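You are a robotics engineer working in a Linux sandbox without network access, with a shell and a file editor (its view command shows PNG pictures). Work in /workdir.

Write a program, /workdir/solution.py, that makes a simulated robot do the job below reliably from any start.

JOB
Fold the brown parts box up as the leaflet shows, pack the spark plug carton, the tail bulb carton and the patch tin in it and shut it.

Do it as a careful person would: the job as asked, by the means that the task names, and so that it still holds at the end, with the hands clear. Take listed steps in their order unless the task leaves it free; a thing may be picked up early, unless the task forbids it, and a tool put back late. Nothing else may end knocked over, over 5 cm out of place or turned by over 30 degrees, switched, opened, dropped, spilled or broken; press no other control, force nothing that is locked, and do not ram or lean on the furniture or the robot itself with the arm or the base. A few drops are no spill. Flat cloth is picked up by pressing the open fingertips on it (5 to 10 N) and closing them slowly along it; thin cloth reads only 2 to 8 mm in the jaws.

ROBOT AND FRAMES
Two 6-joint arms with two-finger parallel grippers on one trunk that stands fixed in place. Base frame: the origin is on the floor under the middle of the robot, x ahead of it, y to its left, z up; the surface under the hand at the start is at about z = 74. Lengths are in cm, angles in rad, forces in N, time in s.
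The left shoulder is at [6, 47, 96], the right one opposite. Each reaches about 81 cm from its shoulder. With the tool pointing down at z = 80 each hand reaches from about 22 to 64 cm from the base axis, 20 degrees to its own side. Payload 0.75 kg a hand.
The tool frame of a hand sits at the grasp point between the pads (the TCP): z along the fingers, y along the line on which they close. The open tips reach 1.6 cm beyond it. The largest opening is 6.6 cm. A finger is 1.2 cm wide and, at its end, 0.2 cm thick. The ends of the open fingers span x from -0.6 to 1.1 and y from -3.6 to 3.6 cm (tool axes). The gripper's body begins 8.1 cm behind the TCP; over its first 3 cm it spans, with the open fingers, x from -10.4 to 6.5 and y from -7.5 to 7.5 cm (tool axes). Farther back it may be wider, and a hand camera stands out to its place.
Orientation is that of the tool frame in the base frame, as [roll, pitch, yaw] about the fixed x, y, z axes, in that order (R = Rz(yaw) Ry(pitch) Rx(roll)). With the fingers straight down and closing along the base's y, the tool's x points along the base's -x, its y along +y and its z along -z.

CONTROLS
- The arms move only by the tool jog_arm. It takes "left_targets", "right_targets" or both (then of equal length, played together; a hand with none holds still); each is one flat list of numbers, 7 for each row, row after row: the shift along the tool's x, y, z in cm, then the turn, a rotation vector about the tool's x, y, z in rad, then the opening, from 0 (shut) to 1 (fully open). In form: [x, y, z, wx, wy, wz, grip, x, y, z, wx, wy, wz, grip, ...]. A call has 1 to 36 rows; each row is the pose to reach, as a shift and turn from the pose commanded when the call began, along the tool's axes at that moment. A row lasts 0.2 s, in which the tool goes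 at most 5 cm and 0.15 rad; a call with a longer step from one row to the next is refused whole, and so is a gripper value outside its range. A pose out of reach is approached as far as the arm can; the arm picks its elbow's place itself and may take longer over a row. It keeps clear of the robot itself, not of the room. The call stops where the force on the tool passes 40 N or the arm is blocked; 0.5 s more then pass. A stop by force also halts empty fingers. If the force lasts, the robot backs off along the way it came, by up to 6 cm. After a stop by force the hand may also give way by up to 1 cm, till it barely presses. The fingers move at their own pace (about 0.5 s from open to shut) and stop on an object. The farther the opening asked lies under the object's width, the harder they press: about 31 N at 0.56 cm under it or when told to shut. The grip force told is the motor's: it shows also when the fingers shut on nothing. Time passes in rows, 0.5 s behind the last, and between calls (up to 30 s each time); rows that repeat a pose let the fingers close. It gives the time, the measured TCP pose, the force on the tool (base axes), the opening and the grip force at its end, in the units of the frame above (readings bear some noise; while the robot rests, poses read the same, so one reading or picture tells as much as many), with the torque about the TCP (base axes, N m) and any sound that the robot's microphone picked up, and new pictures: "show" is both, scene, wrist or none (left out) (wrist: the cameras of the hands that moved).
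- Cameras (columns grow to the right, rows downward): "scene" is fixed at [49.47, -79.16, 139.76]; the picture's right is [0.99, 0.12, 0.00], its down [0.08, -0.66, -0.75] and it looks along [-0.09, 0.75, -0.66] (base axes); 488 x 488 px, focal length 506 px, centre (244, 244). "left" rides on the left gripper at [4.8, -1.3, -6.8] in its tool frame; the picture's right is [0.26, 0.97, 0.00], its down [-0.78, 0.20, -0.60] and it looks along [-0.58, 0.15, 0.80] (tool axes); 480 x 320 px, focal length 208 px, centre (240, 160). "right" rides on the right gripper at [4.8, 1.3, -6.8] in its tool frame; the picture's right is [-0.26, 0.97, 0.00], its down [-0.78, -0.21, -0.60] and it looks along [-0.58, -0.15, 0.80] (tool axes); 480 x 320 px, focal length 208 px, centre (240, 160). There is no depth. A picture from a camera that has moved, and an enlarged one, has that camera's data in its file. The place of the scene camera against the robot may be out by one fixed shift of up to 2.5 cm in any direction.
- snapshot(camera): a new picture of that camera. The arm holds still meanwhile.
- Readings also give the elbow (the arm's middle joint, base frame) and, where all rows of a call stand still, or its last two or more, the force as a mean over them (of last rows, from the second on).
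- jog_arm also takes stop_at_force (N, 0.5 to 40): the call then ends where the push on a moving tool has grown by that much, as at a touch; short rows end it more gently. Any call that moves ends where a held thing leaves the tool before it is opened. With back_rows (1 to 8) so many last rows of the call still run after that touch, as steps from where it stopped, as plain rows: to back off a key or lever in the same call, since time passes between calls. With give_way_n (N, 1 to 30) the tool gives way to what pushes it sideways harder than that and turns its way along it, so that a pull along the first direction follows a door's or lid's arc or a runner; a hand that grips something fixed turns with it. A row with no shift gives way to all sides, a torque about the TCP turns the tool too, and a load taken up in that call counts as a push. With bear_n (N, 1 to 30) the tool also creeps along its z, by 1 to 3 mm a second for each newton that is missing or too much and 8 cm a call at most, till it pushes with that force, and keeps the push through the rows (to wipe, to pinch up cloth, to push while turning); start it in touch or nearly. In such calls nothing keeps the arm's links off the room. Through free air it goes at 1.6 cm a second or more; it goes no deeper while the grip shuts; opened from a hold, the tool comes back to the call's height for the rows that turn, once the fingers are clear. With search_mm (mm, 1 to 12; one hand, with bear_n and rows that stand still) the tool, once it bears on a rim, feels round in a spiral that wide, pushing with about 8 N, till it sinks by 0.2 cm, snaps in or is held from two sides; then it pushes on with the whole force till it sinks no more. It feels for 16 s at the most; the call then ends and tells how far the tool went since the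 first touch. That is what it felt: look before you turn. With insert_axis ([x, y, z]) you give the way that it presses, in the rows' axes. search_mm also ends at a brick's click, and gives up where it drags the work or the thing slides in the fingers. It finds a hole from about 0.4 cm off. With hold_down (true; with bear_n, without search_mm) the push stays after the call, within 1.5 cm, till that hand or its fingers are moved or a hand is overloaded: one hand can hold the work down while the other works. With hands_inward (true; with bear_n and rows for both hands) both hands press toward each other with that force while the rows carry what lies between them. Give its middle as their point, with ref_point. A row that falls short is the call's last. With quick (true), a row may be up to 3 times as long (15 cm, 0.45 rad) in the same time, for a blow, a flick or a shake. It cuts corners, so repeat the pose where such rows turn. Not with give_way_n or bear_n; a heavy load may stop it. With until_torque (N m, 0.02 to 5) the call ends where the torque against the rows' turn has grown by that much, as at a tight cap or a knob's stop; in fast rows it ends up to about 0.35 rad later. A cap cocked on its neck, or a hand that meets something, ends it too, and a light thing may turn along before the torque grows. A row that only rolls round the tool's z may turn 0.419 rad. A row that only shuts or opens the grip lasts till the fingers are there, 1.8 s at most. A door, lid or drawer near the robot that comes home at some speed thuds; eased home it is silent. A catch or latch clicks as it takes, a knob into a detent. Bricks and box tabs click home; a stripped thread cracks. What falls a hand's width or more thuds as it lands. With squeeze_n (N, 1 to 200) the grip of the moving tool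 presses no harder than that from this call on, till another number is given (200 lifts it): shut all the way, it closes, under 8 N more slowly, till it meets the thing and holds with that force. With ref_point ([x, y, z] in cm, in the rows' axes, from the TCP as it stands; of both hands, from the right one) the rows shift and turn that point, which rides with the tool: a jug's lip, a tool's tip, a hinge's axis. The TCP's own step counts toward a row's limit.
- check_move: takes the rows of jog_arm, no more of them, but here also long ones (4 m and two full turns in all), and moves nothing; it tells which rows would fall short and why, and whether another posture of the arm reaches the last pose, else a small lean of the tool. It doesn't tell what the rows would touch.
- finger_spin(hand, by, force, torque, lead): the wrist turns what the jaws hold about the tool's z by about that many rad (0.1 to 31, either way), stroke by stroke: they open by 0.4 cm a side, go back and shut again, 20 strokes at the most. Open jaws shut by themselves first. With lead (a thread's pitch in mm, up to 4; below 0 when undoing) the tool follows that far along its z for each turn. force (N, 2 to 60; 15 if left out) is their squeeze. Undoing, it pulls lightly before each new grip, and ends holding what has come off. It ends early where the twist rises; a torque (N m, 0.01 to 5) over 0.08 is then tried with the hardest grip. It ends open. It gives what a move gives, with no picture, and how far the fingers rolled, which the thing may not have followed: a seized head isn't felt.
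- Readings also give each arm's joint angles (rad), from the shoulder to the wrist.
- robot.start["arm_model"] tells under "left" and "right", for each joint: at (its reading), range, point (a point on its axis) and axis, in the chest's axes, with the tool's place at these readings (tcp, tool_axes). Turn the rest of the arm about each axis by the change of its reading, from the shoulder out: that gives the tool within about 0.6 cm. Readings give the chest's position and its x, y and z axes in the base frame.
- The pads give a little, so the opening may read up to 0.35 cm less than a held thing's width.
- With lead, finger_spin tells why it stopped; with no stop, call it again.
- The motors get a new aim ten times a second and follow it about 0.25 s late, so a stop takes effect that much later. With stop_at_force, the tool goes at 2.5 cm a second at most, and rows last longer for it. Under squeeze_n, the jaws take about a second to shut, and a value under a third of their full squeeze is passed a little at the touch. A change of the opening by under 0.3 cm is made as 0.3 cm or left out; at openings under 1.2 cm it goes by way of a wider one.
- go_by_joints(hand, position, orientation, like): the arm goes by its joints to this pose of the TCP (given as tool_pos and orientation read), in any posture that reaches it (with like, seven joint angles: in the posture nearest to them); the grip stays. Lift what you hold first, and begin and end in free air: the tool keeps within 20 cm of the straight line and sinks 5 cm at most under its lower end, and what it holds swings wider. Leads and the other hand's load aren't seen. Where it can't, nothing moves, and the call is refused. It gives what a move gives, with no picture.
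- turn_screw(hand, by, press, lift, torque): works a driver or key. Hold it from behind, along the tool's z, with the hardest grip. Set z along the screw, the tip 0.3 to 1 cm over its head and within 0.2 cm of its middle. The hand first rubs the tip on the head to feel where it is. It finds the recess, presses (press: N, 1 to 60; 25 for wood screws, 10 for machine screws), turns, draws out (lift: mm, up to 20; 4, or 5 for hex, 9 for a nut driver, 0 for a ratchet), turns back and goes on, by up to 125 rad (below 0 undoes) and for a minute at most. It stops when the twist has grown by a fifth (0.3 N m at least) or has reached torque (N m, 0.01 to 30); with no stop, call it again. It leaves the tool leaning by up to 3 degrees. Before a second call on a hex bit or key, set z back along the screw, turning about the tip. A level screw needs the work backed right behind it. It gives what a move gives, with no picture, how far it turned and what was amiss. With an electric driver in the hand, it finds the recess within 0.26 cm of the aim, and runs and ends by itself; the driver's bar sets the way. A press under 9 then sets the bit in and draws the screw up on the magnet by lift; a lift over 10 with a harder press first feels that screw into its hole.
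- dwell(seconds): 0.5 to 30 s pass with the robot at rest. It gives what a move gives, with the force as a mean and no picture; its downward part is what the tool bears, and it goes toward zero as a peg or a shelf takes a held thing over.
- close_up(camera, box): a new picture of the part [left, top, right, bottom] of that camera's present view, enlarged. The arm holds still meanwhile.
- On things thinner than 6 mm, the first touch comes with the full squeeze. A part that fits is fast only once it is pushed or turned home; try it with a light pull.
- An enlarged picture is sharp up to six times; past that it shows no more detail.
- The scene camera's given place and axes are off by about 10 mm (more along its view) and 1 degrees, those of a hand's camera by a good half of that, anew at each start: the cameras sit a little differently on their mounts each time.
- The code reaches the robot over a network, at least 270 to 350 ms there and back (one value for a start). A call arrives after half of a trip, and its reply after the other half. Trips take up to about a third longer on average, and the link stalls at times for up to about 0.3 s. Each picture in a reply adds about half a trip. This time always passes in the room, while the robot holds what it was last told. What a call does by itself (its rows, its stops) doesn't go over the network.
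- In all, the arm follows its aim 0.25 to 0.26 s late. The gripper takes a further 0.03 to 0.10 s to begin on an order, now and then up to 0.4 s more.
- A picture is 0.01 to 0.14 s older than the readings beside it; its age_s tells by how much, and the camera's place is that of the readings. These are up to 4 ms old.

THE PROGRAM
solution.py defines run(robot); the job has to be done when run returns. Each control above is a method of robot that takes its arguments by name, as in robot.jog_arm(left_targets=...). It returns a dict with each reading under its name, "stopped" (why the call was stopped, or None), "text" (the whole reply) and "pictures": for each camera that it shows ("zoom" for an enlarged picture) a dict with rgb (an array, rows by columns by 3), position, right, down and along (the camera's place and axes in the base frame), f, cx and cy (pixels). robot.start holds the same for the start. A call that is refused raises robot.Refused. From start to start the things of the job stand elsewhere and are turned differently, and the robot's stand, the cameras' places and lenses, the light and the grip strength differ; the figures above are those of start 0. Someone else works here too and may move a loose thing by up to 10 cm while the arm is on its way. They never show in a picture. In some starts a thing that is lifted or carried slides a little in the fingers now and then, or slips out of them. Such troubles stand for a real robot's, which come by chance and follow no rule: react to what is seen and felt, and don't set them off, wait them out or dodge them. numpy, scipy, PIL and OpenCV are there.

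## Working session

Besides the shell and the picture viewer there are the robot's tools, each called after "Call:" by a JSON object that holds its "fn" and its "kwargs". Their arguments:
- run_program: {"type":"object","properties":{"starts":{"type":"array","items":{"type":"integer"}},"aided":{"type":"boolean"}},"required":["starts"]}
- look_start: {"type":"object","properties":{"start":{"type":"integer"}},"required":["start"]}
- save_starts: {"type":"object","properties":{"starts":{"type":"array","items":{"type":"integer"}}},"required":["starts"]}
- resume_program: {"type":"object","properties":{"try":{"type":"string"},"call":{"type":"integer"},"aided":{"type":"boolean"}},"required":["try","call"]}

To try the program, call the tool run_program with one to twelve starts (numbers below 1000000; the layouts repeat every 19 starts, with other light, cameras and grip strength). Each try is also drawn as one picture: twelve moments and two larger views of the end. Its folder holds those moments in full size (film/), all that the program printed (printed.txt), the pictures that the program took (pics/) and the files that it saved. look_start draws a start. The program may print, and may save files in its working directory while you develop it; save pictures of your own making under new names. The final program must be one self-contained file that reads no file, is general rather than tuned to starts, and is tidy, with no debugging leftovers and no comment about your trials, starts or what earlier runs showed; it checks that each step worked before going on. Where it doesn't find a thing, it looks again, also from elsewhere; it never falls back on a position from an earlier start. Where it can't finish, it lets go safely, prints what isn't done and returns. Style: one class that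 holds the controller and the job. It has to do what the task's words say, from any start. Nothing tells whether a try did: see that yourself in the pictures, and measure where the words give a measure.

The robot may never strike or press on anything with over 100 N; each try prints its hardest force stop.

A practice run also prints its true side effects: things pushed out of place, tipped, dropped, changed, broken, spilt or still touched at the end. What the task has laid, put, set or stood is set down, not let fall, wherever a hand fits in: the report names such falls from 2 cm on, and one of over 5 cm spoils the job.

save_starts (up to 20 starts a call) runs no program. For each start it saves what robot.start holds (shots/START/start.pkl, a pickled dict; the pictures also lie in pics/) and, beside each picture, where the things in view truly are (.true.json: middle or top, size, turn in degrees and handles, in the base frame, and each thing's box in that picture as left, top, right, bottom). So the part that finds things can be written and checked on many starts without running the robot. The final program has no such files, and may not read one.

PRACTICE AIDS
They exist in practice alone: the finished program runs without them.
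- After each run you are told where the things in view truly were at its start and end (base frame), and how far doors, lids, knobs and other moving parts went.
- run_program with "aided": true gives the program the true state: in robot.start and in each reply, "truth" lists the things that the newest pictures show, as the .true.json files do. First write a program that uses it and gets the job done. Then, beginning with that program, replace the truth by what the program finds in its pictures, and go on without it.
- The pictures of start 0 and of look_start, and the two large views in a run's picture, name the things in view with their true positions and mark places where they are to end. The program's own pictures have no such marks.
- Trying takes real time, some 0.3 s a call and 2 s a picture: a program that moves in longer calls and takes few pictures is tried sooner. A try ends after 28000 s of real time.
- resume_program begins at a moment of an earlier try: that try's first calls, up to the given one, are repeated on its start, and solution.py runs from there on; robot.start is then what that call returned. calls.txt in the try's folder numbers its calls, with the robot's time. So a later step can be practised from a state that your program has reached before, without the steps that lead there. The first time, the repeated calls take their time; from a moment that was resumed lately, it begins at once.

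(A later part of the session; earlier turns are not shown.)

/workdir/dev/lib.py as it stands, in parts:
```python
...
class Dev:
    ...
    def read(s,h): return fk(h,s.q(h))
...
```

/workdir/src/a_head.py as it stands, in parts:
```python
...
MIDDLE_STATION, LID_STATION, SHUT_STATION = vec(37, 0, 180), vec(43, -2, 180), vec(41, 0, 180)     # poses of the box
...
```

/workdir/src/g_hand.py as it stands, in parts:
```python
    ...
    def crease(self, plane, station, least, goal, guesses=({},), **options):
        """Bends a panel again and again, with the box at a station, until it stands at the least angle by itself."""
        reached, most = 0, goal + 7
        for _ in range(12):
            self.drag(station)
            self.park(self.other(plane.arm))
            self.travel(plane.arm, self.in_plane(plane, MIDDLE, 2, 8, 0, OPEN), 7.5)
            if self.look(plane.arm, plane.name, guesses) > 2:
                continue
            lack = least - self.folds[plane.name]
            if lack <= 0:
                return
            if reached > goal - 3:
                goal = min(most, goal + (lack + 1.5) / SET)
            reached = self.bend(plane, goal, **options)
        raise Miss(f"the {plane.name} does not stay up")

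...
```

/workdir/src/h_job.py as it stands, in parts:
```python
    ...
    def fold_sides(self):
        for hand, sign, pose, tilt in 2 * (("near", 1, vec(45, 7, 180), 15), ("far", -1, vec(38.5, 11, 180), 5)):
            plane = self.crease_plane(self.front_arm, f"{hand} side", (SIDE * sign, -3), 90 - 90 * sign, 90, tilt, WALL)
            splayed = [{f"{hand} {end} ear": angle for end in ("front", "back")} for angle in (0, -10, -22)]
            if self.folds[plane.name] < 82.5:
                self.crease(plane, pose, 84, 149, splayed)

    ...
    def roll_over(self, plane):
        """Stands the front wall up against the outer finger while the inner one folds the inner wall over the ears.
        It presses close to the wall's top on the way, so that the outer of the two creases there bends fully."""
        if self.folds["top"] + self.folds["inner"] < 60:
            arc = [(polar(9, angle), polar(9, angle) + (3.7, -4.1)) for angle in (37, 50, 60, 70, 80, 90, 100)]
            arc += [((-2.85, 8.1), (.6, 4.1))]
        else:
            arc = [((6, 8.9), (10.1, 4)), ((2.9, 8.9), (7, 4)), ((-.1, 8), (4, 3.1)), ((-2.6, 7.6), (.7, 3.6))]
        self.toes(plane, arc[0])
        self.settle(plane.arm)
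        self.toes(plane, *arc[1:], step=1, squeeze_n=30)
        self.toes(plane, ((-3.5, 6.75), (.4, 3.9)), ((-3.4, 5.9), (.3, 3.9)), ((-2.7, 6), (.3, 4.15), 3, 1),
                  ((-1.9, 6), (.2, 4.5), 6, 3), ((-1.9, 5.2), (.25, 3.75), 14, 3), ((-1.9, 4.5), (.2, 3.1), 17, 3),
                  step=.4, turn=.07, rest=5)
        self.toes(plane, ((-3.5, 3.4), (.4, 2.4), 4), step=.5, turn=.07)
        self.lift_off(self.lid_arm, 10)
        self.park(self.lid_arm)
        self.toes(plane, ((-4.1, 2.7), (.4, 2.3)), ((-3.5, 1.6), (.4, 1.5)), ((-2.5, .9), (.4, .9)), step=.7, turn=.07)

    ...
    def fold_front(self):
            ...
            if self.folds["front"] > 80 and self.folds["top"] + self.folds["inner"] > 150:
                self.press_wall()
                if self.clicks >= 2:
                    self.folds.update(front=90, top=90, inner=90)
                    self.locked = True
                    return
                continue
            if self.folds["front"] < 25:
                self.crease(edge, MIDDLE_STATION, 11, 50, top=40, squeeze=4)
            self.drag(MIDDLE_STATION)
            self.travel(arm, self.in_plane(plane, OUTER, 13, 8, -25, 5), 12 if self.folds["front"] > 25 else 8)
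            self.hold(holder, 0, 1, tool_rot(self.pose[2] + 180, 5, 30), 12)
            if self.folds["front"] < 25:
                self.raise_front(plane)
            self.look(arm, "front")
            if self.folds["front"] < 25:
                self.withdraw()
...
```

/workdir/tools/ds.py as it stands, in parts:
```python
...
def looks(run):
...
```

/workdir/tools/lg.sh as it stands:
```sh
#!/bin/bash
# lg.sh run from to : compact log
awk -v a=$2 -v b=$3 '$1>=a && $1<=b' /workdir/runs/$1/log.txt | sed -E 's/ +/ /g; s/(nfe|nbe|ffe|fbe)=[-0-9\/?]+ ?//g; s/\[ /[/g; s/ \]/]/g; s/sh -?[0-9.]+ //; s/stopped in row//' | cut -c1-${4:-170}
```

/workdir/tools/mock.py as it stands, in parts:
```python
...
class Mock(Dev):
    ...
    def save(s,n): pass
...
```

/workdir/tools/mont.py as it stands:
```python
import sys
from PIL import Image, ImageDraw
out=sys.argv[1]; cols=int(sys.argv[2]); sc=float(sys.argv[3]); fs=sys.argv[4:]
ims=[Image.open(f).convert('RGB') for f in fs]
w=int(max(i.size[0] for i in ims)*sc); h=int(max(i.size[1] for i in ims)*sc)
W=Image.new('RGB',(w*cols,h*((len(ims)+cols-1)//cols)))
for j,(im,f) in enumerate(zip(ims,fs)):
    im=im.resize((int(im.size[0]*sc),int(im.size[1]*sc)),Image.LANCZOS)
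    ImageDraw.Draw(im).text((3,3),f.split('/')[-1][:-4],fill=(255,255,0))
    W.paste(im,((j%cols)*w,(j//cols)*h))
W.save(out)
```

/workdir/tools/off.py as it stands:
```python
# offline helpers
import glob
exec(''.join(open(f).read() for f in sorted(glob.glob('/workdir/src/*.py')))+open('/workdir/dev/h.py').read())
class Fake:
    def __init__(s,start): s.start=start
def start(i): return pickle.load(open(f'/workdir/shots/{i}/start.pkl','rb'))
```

```bash
cd /workdir; python3 - <<'EOF'
import re
p='src/h_job.py'; s=open(p).read()
s=s.replace("self.crease(plane, pose, 84, 149, splayed)","self.crease(plane, pose, 86, 149, splayed)")
s=s.replace("((-1.9, 6), (.2, 4.5), 6, 3), ((-1.9, 5.2), (.25, 3.75), 14, 3), ((-1.9, 4.5), (.2, 3.1), 17, 3),","((-1.9, 6), (.2, 4.5), 6, 3), ((-1.9, 5.2), (.25, 3.75), 14, 1.5), ((-1.9, 4.5), (.2, 3.1), 17, 1.5),")
s=s.replace("self.crease(edge, MIDDLE_STATION, 11, 50, top=40, squeeze=4)","self.crease(edge, MIDDLE_STATION, 11, 41, top=40, squeeze=4)")
open(p,'w').write(s)
p='src/g_hand.py'; s=open(p).read()
s=s.replace("""            if lack <= 0:
                return
""","""            if lack <= (3 if reached > most - 2 else 0):
                return
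""")
open(p,'w').write(s)
EOF
cat tools/ov.py; cat tools/ds.py; tools/lg.sh 084_start25 686 720 200 | grep -v '^[0-9]* [lr] '; tools/lg.sh 084_start25 799 1100 190 | grep -E 'look|WITH|STOP|END' | head -50
```

```text
# ov.py run call out [name=angle ...]: overlay of the true (green) and estimated (red) model on a look's pictures
_n=__name__; __name__='x'
exec(open('/workdir/tools/ds.py').read())
def overlay(L,states,scale=1.6):
    ims=[]
    for k,(view,f) in enumerate(zip(L.views,L.files)):
        im=cv2.resize(np.array(Image.open(f).convert('RGB')),None,fx=scale,fy=scale,interpolation=cv2.INTER_CUBIC)
        for (cams,pose,folds),col in zip(states,((0,255,0),(255,0,0))):
            rim=silhouette(view,cams[k],panel_frames(pose,folds),whole=True)
            for p,i in zip(rim.pixels,rim.inner): cv2.circle(im,tuple(int(v) for v in (p+.5)*scale),1,col if not i else (col[0],col[1],255),-1)
        ims.append(im)
    h=max(i.shape[0] for i in ims); return np.hstack([np.pad(i,((0,h-i.shape[0]),(0,0),(0,0))) for i in ims])
if _n=='__main__':
    L=next(L for L in looks(sys.argv[1]) if L.n==int(sys.argv[2]))
    f=BoxJob.fit_box(L.d,L.views,L.pose,L.true)
    Image.fromarray(overlay(L,[(f.cameras,f.pose,L.true),(f.cameras,f.pose,L.est)])).save(sys.argv[3])
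    for n in L.sought: print([(a,*[int(support([v],[c],f.pose,{**f.folds,n:a})) for v,c in zip(L.views,f.cameras)]) for a in range(0,125,6)])
# dataset of looks from a run folder
exec(open('/workdir/tools/off.py').read())
import json,re
from PIL import Image
SH={'ns':'near side','fs':'far side','nfe':'near front ear','nbe':'near back ear','ffe':'far front ear','fbe':'far back ear','nw':'near wing','fw':'far wing'}
def pic(f):
    j=json.load(open(f[:-4]+'.json')); j={k:(np.array(v) if isinstance(v,list) else v) for k,v in j.items()}; j['rgb']=np.array(Image.open(f).convert('RGB')); return j
def looks(run):
    R='/workdir/runs/'+run; st=start(int(run.split('start')[1])%19 if 0 else int(run.split('start')[1])); d=Dev(Fake(st)); 
    raw=BoxJob(Fake(st)); d.load(R+'/calibrate.pkl'); base=dict(d.reply); m=d.mirror
    mount={}
    for arm in d.arms:
        d.reply=st; q=d.joints(arm); rd=links(arm.shoulder,q); p=st['pictures'][arm.name]
        ax=Rotation.from_matrix(np.stack([p['right'],p['down'],p['along']],1)).as_matrix()
        mount[arm.name]=((m*p['position']-rd.pos)@rd.rot, rd.rot.T@(m[:,None]*ax))
    calls=[(int(l.split()[0]),l.split()[3]) for l in open(R+'/calls.txt') if l.split()[3] in('snapshot','close_up')]
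    files=sorted((f for f in glob.glob(R+'/pics/*.png') if not os.path.basename(f).startswith('000')),key=lambda f:int(os.path.basename(f).split('_')[0]))
    assert len(files)==len(calls),(len(files),len(calls))
    at={c[0]:f for c,f in zip(calls,files)}; prev=dict.fromkeys(PANELS,0.); ppose=None
    for l in open(R+'/log.txt'):
        g=re.match(r"\s*(\d+) look (\(.*?\)) moved .*?pose \[(.*?)\] err \[(.*?)\]",l)
        if not g: continue
        n=int(g[1]); pose=vec(*g[3].split()); est=dict.fromkeys(PANELS,0.); tru=dict(est)
        for k,a,b in re.findall(r"(\w+)=(-?\d+)/(-?\d+)",l): est[SH.get(k,k)]=float(a); tru[SH.get(k,k)]=float(b)
        while n in at and not(at[n].endswith('zoom.png') and n-1 not in at) and n-1 in at: n-=1
        if n+1 in at and at[n].endswith('zoom.png') and not at[n+1].endswith(('zoom.png','scene.png')):
            p=pic(at[n+1]); name=at[n+1].split('_')[-1][:-4]; arm=next(a for a in d.arms if a.name==name)
            ax=m[:,None]*Rotation.from_matrix(np.stack([p['right'],p['down'],p['along']],1)).as_matrix()
            rot=ax@mount[name][1].T; pos=m*p['position']-rot@mount[name][0]; q=posture(arm.shoulder,pos,rot)
            if q is not None:
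                q=q*(vec(-1,1,1,-1,1,-1) if arm.side>0 else 1); d.reply=dict(base); d.reply[name+'_joint angles']=[q[0],q[1],0,*q[2:]]; d.reply[name+'_width']=6.6
                yield Record(d=d,n=int(g[1]),run=run,sought=eval(g[2]),pose=pose,ppose=pose if ppose is None or norm(pose-ppose)>3 else ppose,est=est,true=tru,prev=prev,files=(at[n],at[n+1]),views=[d.view_of(pic(at[n])),d.view_of(p,arm)])
        prev=tru; ppose=pose
if __name__=='__main__':
    for r in ('077_start11','077_start0','077_start2','077_start5'):
        for L in looks(r): print(r,L.n,L.sought,[(round(L.est[s]),round(L.true[s])) for s in L.sought],os.path.basename(L.files[1]))
696 look () moved 0.1 pose [41.1 -0. 179.9] err [0.38 -0.51 -1.07] share 0.95 [92] front=91/90 top=91/81 inner=90/98 flap=57/56 ns=89/89 nw=93/95 fs=90/89 fw=95/93
703 look ('back',) moved 0.8 pose [41. 0.7 179.4] err [0.49 -0.51 -1.56] share 0.92 [55] front=88/90 top=91/81 inner=90/98 flap=57/56 ns=89/89 nw=93/95 fs=90/89 fw=94/93
717 look ('back',) moved 0.5 pose [41.1 0.9 180.8] err [0.52 -0.58 -1.18] share 0.71 [25, 26, 27] front=87/90 top=91/81 inner=90/98 back=84/18 flap=57/56 ns=89/89 nw=93/95 fs=90/89 fw=90/93
718 done raise_back back=18 flap=56 nw=95? fw=93 box(40.7,1.4,182)t0
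718 saved raise_back
718 == pack t=1671
801 look () moved 0.1 pose [36.8 4.4 179.5] err [0.6 -0.34 -0.46] share 0.79 [59, 79, 69, 59, 55, 67] front=92/90 top=91/81 inner=90/98 back=46/18 lid=34/-1 flap=52/57 ns=88/89 nw=96/95 fs=9
811 look () moved 0.3 pose [40.9 0.1 178.9] err [0.64 -0.51 -1.08] share 0.91 [76] front=91/90 top=91/81 inner=90/98 back=50/18 lid=38/-1 flap=54/57 ns=88/89 nw=95/95 fs=92/89 fw=90/93
824 look ('lid',) moved 0.2 pose [40.8 -0.1 179.] err [0.37 -0.79 -1.04] share 0.91 [75] front=87/90 top=91/81 inner=90/98 back=96/9 lid=12/-3 flap=54/138 ns=89/89 nw=95/95 fs=90/89 fw=91/93
839 look () moved 1.5 pose [40.6 1.1 180.7] err [0.42 -0.65 -1.27] share 1.00 [28, 61, 70, 65] front=89/90 top=91/81 inner=90/98 back=58/-0 lid=44/0 flap=52/71 ns=89/89 nw=95/95 fs=90/89 fw=
844 look () moved 0.1 pose [40.6 1. 180.9] err [0.38 -0.58 -1.15] share 0.84 [81, 69, 81, 64, 59, 74] front=90/90 top=91/81 inner=90/98 back=59/3 lid=45/-0 flap=52/71 ns=88/89 nw=95/95 fs=91
857 look ('lid',) moved 0.1 pose [40.5 0.9 180.7] err [0.33 -0.69 -1.31] share 0.95 [79] front=86/90 top=91/81 inner=90/98 back=93/3 lid=16/-2 flap=57/71 ns=89/89 nw=95/95 fs=90/89 fw=92/93
868 look () moved 0.1 pose [40.5 0.9 180.6] err [0.35 -0.61 -1.36] share 0.98 [23, 42, 56, 52] front=86/90 top=91/81 inner=90/98 back=58/-0 lid=44/0 flap=52/71 ns=89/89 nw=95/95 fs=90/89 fw=
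873 look () moved 0.1 pose [40.4 0.8 180.7] err [0.42 -0.59 -1.32] share 0.80 [76, 66, 76, 62, 60, 73] front=89/90 top=91/81 inner=90/98 back=58/3 lid=45/-0 flap=52/71 ns=88/89 nw=95/95 fs=9
886 look ('lid',) moved 0.1 pose [40.4 0.7 180.6] err [0.36 -0.69 -1.4] share 0.92 [72] front=86/90 top=91/81 inner=90/98 back=94/3 lid=8/-2 flap=57/71 ns=89/89 nw=95/95 fs=90/89 fw=92/93
900 look () moved 0.1 pose [40.4 0.8 180.6] err [0.38 -0.63 -1.44] share 0.97 [19, 46, 59, 55] front=88/90 top=91/81 inner=90/98 back=58/-0 lid=44/0 flap=52/71 ns=89/89 nw=95/95 fs=90/89 fw=
905 look () moved 0.0 pose [40.4 0.8 180.7] err [0.36 -0.62 -1.29] share 0.83 [76, 62, 76, 57, 62, 73] front=90/90 top=91/81 inner=90/98 back=59/2 lid=46/-0 flap=52/71 ns=88/89 nw=95/95 fs=9
918 look ('lid',) moved 0.1 pose [40.3 0.7 180.6] err [0.34 -0.7 -1.39] share 0.96 [79] front=86/90 top=91/81 inner=90/98 back=94/3 lid=16/-2 flap=57/71 ns=89/89 nw=95/95 fs=90/89 fw=93/93
931 look () moved 0.1 pose [40.3 0.8 180.6] err [0.42 -0.64 -1.38] share 0.99 [21, 45, 58, 56] front=86/90 top=91/81 inner=90/98 back=58/-0 lid=44/0 flap=52/71 ns=89/89 nw=95/95 fs=90/89 fw=
936 look () moved 0.1 pose [40.4 0.8 180.9] err [0.37 -0.62 -1.14] share 0.85 [77, 65, 77, 61, 62, 74] front=89/90 top=91/81 inner=90/98 back=59/3 lid=45/-0 flap=52/71 ns=88/89 nw=96/95 fs=9
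948 look ('lid',) moved 0.1 pose [40.4 0.7 180.8] err [0.36 -0.73 -1.24] share 0.94 [75] front=86/90 top=91/81 inner=90/98 back=93/3 lid=12/-1 flap=57/71 ns=89/89 nw=96/95 fs=90/89 fw=94/93
960 look () moved 0.1 pose [40.3 0.7 180.6] err [0.41 -0.63 -1.36] share 0.99 [21, 42, 56, 54] front=86/90 top=91/81 inner=90/98 back=58/-0 lid=44/0 flap=52/71 ns=89/89 nw=96/95 fs=90/89 fw=
965 look () moved 0.1 pose [40.2 0.7 180.7] err [0.32 -0.61 -1.34] share 0.80 [66, 64, 66, 64, 61, 77] front=89/90 top=91/81 inner=90/98 back=96/3 lid=92/-0 flap=90/71 ns=89/89 nw=96/95 fs=9
972 look ('lid',) moved 0.3 pose [40.5 0.7 180.8] err [0.59 -0.59 -1.22] share 0.65 [30, -9, -11, -19, 30, 30, -11, -17, -20] front=94/90 top=91/81 inner=90/98 back=95/3 lid=92/-0 flap=90/71
975 END back=3? flap=71 nw=95 fw=93 box(39.9,1.3,182)t0
```

```bash
cd /workdir; python3 tools/ov.py 084_start25 717 /tmp/o1.png; python3 tools/ov.py 084_start25 857 /tmp/o2.png; python3 tools/mont.py /tmp/o3.png 1 1 /tmp/o1.png /tmp/o2.png
```

```text
[(0, 16, -7), (6, 10, -7), (12, 17, -7), (18, 71, -7), (24, 18, -7), (30, 4, -7), (36, 2, -7), (42, 0, -7), (48, 2, -7), (54, 0, -7), (60, 1, -7), (66, 2, -7), (72, 4, -7), (78, 6, -7), (84, 36, -7), (90, 13, -7), (96, 23, -7), (102, 14, -7), (108, 17, -8), (114, 22, -8), (120, 30, -6)]
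[(0, 62, 55), (6, 51, 38), (12, 48, 31), (18, 46, 28), (24, 46, 28), (30, 44, 28), (36, 42, 27), (42, 42, 24), (48, 43, 27), (54, 44, 31), (60, 46, 31), (66, 50, 31), (72, 53, 31), (78, 51, 31), (84, 49, 31), (90, 49, 25), (96, 48, 19), (102, 53, 17), (108, 56, 20), (114, 57, 20), (120, 58, 21)]
```

View /tmp/o3.png

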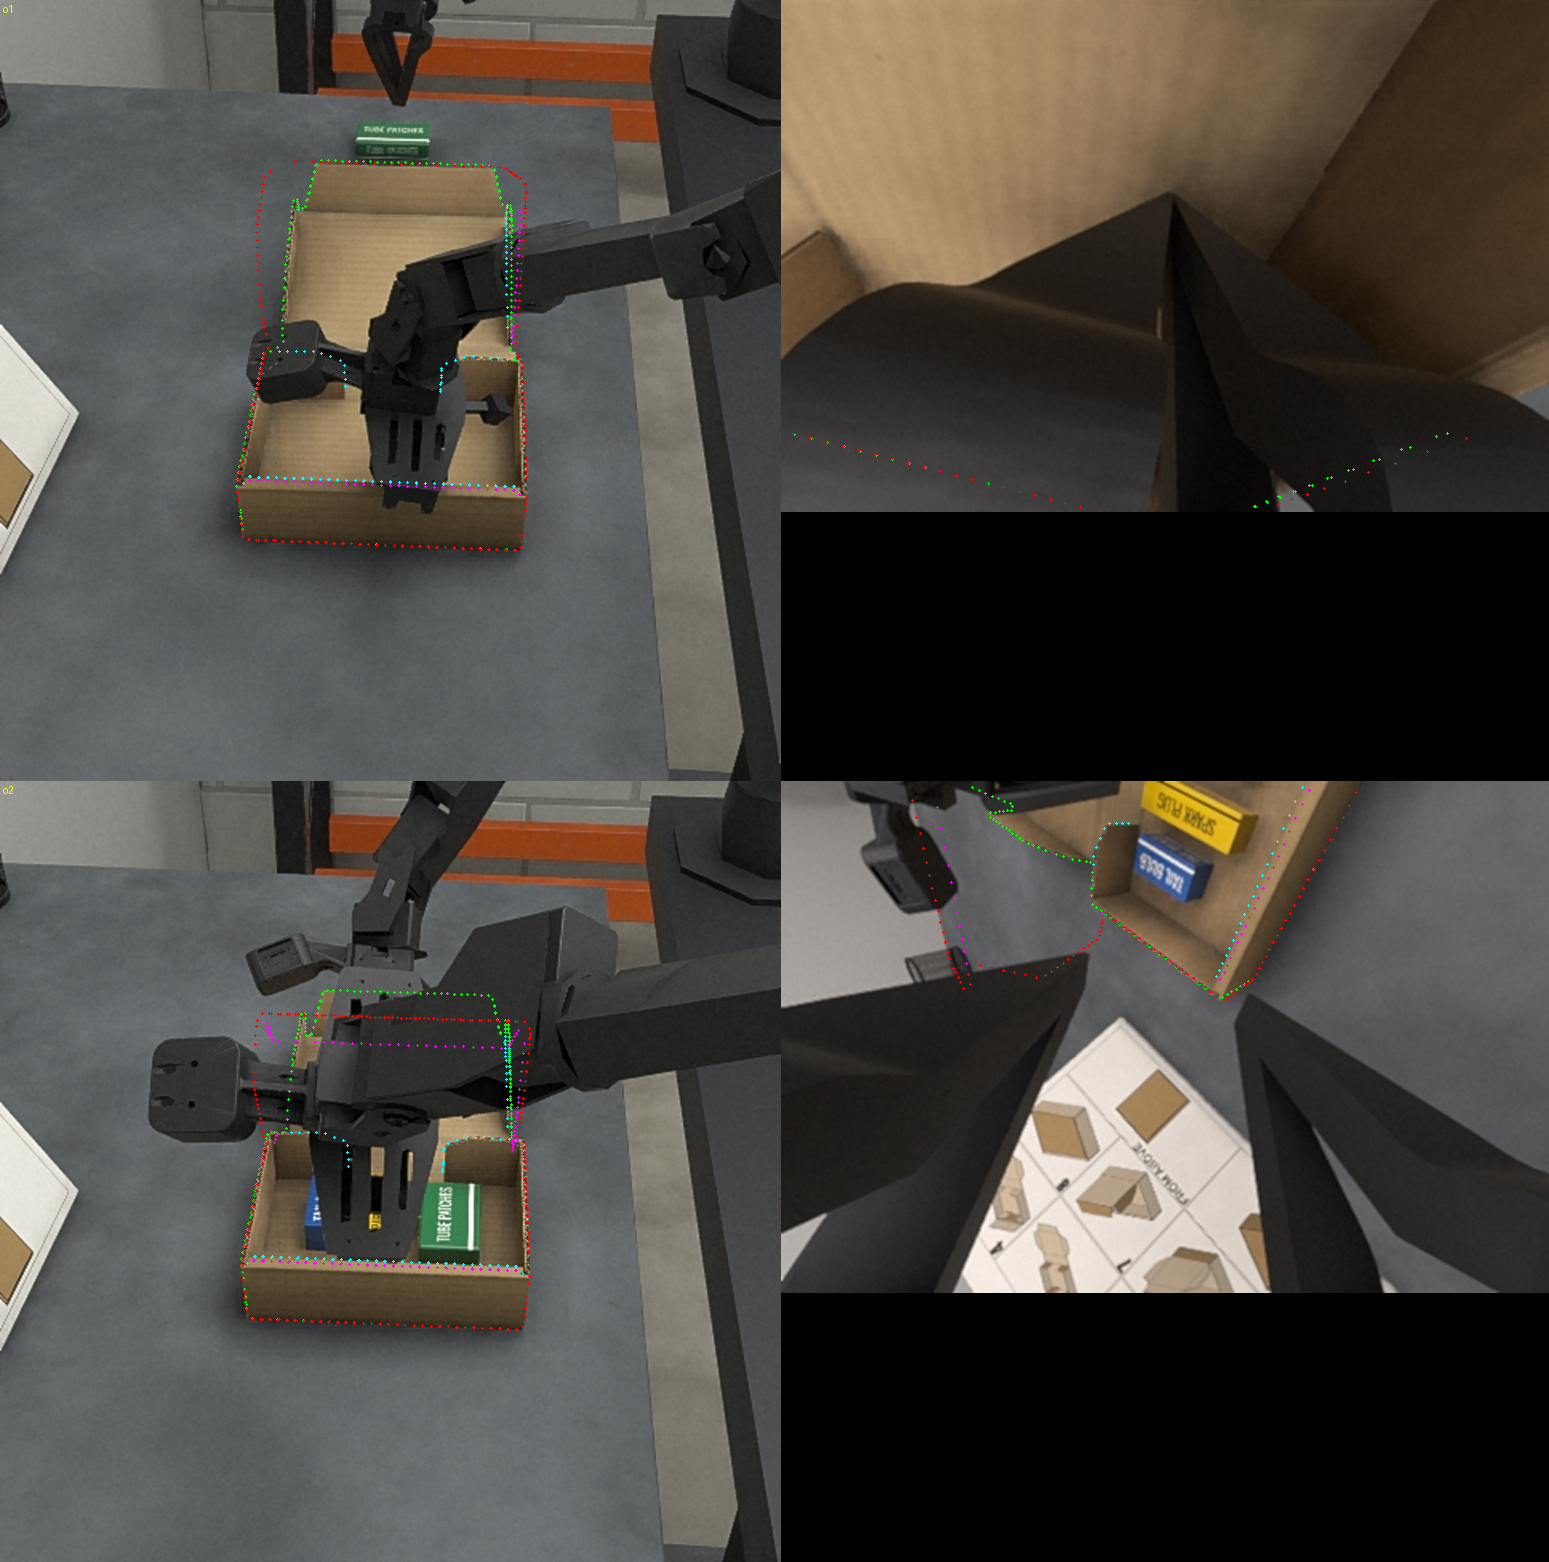

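```bash
cd /workdir; for r in $(ls runs | grep -E '^084_' | grep -v 't2[57]'); do echo "$r"; sed -n '/== *raise_back/,$p' runs/$r/log.txt | grep -E "look \(('back'|'lid')|look \(\) .*\[[-0-9]+, " | sed -E "s/ +/ /g; s/moved.*share//; s/(front|top|inner|ns|fs|nfe|nbe|ffe|fbe|nw|fw)=[-0-9\/]+ ?//g; s/look //; s/[(),']//g" | tr '\n' ';' ; echo; done; cat tools/v2.py
```

```text
084_start22
608 back  1.00 [119] flap=53/51 ;617 back  0.99 [115] back=17/17 flap=54/51 ;623 back  0.98 [109] back=30/32 lid=2/10 flap=53/51 ;704   0.99 [125 28 29 23 31 37] back=28/30 flap=53/51 ;727 lid  1.00 [143] back=91/90 lid=48/48 flap=48/51 ;742   0.96 [88 -17 -9 31] back=91/90 lid=63/63 flap=76/72 ;752   1.00 [89 -12 5 95 103 104] back=91/90 lid=92/92 flap=90/88 ;756 lid  1.00 [125 20 14 90] back=91/90 lid=92/92 flap=90/88 ;
084_start23
641 back  0.90 [74] flap=52/53 ;651 back  0.93 [84] back=16/17 flap=52/52 ;657 back  0.94 [104] back=32/33 lid=2/10 flap=51/52 ;749   1.00 [117 -10 18 -23 45 50] back=29/31 flap=51/52 ;772 lid  1.01 [118] back=91/90 lid=55/56 flap=54/52 ;785   0.97 [82 -18 0 3] back=90/89 lid=62/63 flap=80/77 ;795   1.00 [47 51 32 32 112 112] back=91/90 lid=92/92 flap=90/89 ;799 lid  1.00 [101 63 62 50] back=90/90 lid=92/92 flap=90/89 ;
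084_start24
603 back  0.99 [41] flap=63/60 ;612 back  0.99 [38] back=16/16 flap=62/60 ;618 back  1.00 [7] back=33/34 lid=2/10 flap=62/60 ;698   1.00 [51 11 12 -1 18 18] back=29/31 flap=60/60 ;720 lid  1.01 [64] back=93/90 lid=57/59 flap=58/56 ;733   1.01 [47 3 -5 8] back=90/89 lid=62/63 flap=83/82 ;743   1.00 [62 47 49 48 78 77] back=91/90 lid=86/91 flap=90/89 ;747 lid  1.00 [64 14 0 -1] back=92/90 lid=92/91 flap=90/89 ;
084_start26
583 back  0.94 [70] flap=52/51 ;594 back  0.94 [82] back=16/17 flap=53/51 ;600 back  0.93 [83] back=31/33 lid=2/10 flap=54/51 ;682   1.00 [136 94 87 63 62 80] back=29/31 flap=55/51 ;704 lid  0.99 [89] back=92/90 lid=50/53 flap=55/51 ;715   0.95 [59 -19 -7 -4] back=91/89 lid=64/65 flap=79/73 ;725   1.00 [48 18 47 53 71 72] back=88/88 lid=92/95 flap=90/85 ;729 lid  1.00 [108 -21 -21 29] back=88/88 lid=92/95 flap=90/85 ;
084_start28
552 back  0.93 [68] flap=53/53 ;562 back  0.93 [81] back=17/16 flap=53/51 ;568 back  0.95 [83] back=32/32 lid=2/12 flap=54/51 ;660   0.96 [125 98 98 71 41 53] back=29/29 flap=57/51 ;683 lid  1.00 [101] back=92/90 lid=54/56 flap=55/51 ;696   1.01 [60 11 21 26] back=90/89 lid=63/65 flap=78/74 ;706   1.00 [88 47 59 48 96 97] back=90/90 lid=92/92 flap=90/89 ;710 lid  1.00 [66 -43 -56 -76] back=90/90 lid=92/92 flap=90/89 ;
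084_start29
661 back  0.99 [67] flap=55/54 ;670 back  1.02 [81] back=18/19 flap=55/54 ;676 back  1.00 [55] back=32/33 lid=2/9 flap=57/54 ;756   1.00 [86 8 7 -11 37 38] back=28/31 flap=55/54 ;776 lid  1.01 [116] back=92/90 lid=52/54 flap=56/54 ;788   0.99 [75 1 1 4] back=90/89 lid=63/63 flap=80/77 ;798   1.01 [55 53 56 68 74 74] back=89/88 lid=89/93 flap=90/86 ;802 lid  1.00 [64 -3 -12 -22] back=90/88 lid=92/93 flap=90/86 ;
084_start32
643 back  0.95 [117] flap=58/56 ;654 back  0.92 [74] back=16/17 flap=58/56 ;660 back  0.95 [96] back=31/32 lid=2/10 flap=58/56 ;739   1.00 [128 4 11 -7 34 32] back=28/30 flap=59/56 ;761 lid  0.98 [118] back=91/90 lid=52/52 flap=58/56 ;775   0.98 [91 -13 21 28] back=90/90 lid=62/62 flap=81/80 ;785   0.99 [79 32 49 41 110 109] back=90/89 lid=87/93 flap=90/87 ;789 lid  1.00 [103 37 51 36] back=91/89 lid=88/93 flap=90/87 ;
084_start34
561 back  0.91 [60] flap=58/58 ;572 back  0.90 [63] back=16/16 flap=58/57 ;578 back  0.82 [34] back=32/32 lid=2/12 flap=58/57 ;659   1.01 [70 -6 -9 -19 21 20] back=27/29 flap=58/57 ;683 lid  0.99 [82] back=92/90 lid=53/55 flap=59/57 ;696   1.00 [57 1 -7 -5] back=91/90 lid=63/64 flap=77/74 ;706   1.01 [45 39 42 50 79 80] back=91/90 lid=92/91 flap=90/89 ;710 lid  1.01 [76 -4 -6 -5] back=89/90 lid=92/91 flap=90/89 ;
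084_start36
692 back  1.00 [99] flap=55/53 ;703 back  1.00 [101] back=17/17 flap=56/53 ;709 back  0.99 [97] back=30/32 flap=55/53 ;788   0.97 [122 29 32 24 31 31] back=28/30 flap=55/53 ;810 lid  1.01 [133] back=91/90 lid=41/41 flap=52/53 ;822   0.98 [86 10 14 43] back=91/90 lid=61/62 flap=86/84 ;832   0.85 [103 16 29 104 101 103] back=88/88 lid=54/94 flap=52/86 ;846 lid  0.81 [104] back=89/88 lid=58/92 flap=52/87 ;862   0.77 [52 44 49 68 69 52 45 50 68] back=88/88 lid=47/92 flap=51/87 ;872   1.00 [95 17 27 101 102 102] back=88/88 lid=92/93 flap=90/87 ;876 lid  1.00 [116 23 28 89] back=88/88 lid=92/93 flap=90/87 ;
084_start37
509 back  0.98 [78] flap=52/51 ;520 back  0.98 [87] back=17/17 flap=54/50 ;526 back  0.99 [85] back=32/32 lid=2/10 flap=54/51 ;605   0.98 [151 105 98 68 61 80] back=27/29 flap=54/51 ;628 lid  1.00 [86] back=86/90 lid=52/47 flap=46/51 ;641   0.97 [53 -7 2 5] back=91/90 lid=62/62 flap=89/88 ;651   1.00 [66 20 40 48 78 79] back=91/90 lid=92/93 flap=90/88 ;655 lid  1.00 [100 -22 -20 -4] back=90/90 lid=92/93 flap=90/88 ;
_n=__name__; __name__='x'
exec(open('/workdir/tools/ds.py').read())
for r in sys.argv[1:]:
    for L in looks(r):
        name=L.sought[0] if L.sought else None
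        t=time.time(); folds={**L.true,name:L.prev[name]} if name else L.true
        f=BoxJob.fit_box(L.d,L.views,L.ppose,folds,name)
        bad={n:(round(f.folds[n]),L.true[n]) for n in PANELS if abs(f.folds[n]-L.true[n])>3 and n!=name}
        print(r,L.n,name,*(('true',L.true[name],'old',L.est[name],'new %.0f +-%.1f'%(f.folds[name],f.fold_doubt[name]),'***' if abs(f.folds[name]-L.true[name])>3 else '') if name else ()),'share %.2f sup %d'%(f.share,f.support),(f.pose-L.pose).round(1),bad,'%.1fs'%(time.time()-t),flush=True)
```

```bash
cd /workdir; python3 tools/ov.py 084_start24 618 /tmp/o1.png; cat > tools/br.py <<'EOF'
# br.py run call out: brown/hidden masks of a look
_n=__name__; __name__='x'
exec(open('/workdir/tools/ds.py').read())
L=next(L for L in looks(sys.argv[1]) if L.n==int(sys.argv[2]))
v=L.views[0]; Image.fromarray(np.hstack([v.balanced,(np.dstack([v.brown,v.hidden,v.brown*0])*255).astype('u1')])).save(sys.argv[3])
EOF
python3 tools/br.py 084_start24 618 /tmp/o2.png; python3 tools/mont.py /tmp/o3.png 1 0.9 /tmp/o1.png /tmp/o2.png
```

```text
[(0, -23, 2), (6, -15, 2), (12, -2, 2), (18, 0, 2), (24, 5, 2), (30, 8, 2), (36, -3, 2), (42, -7, 2), (48, -13, 2), (54, -13, 2), (60, -16, 2), (66, -18, 2), (72, -18, 2), (78, -17, 2), (84, -17, 2), (90, -18, 2), (96, -18, 2), (102, -17, 2), (108, -16, 2), (114, -13, 2), (120, -13, 2)]
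```

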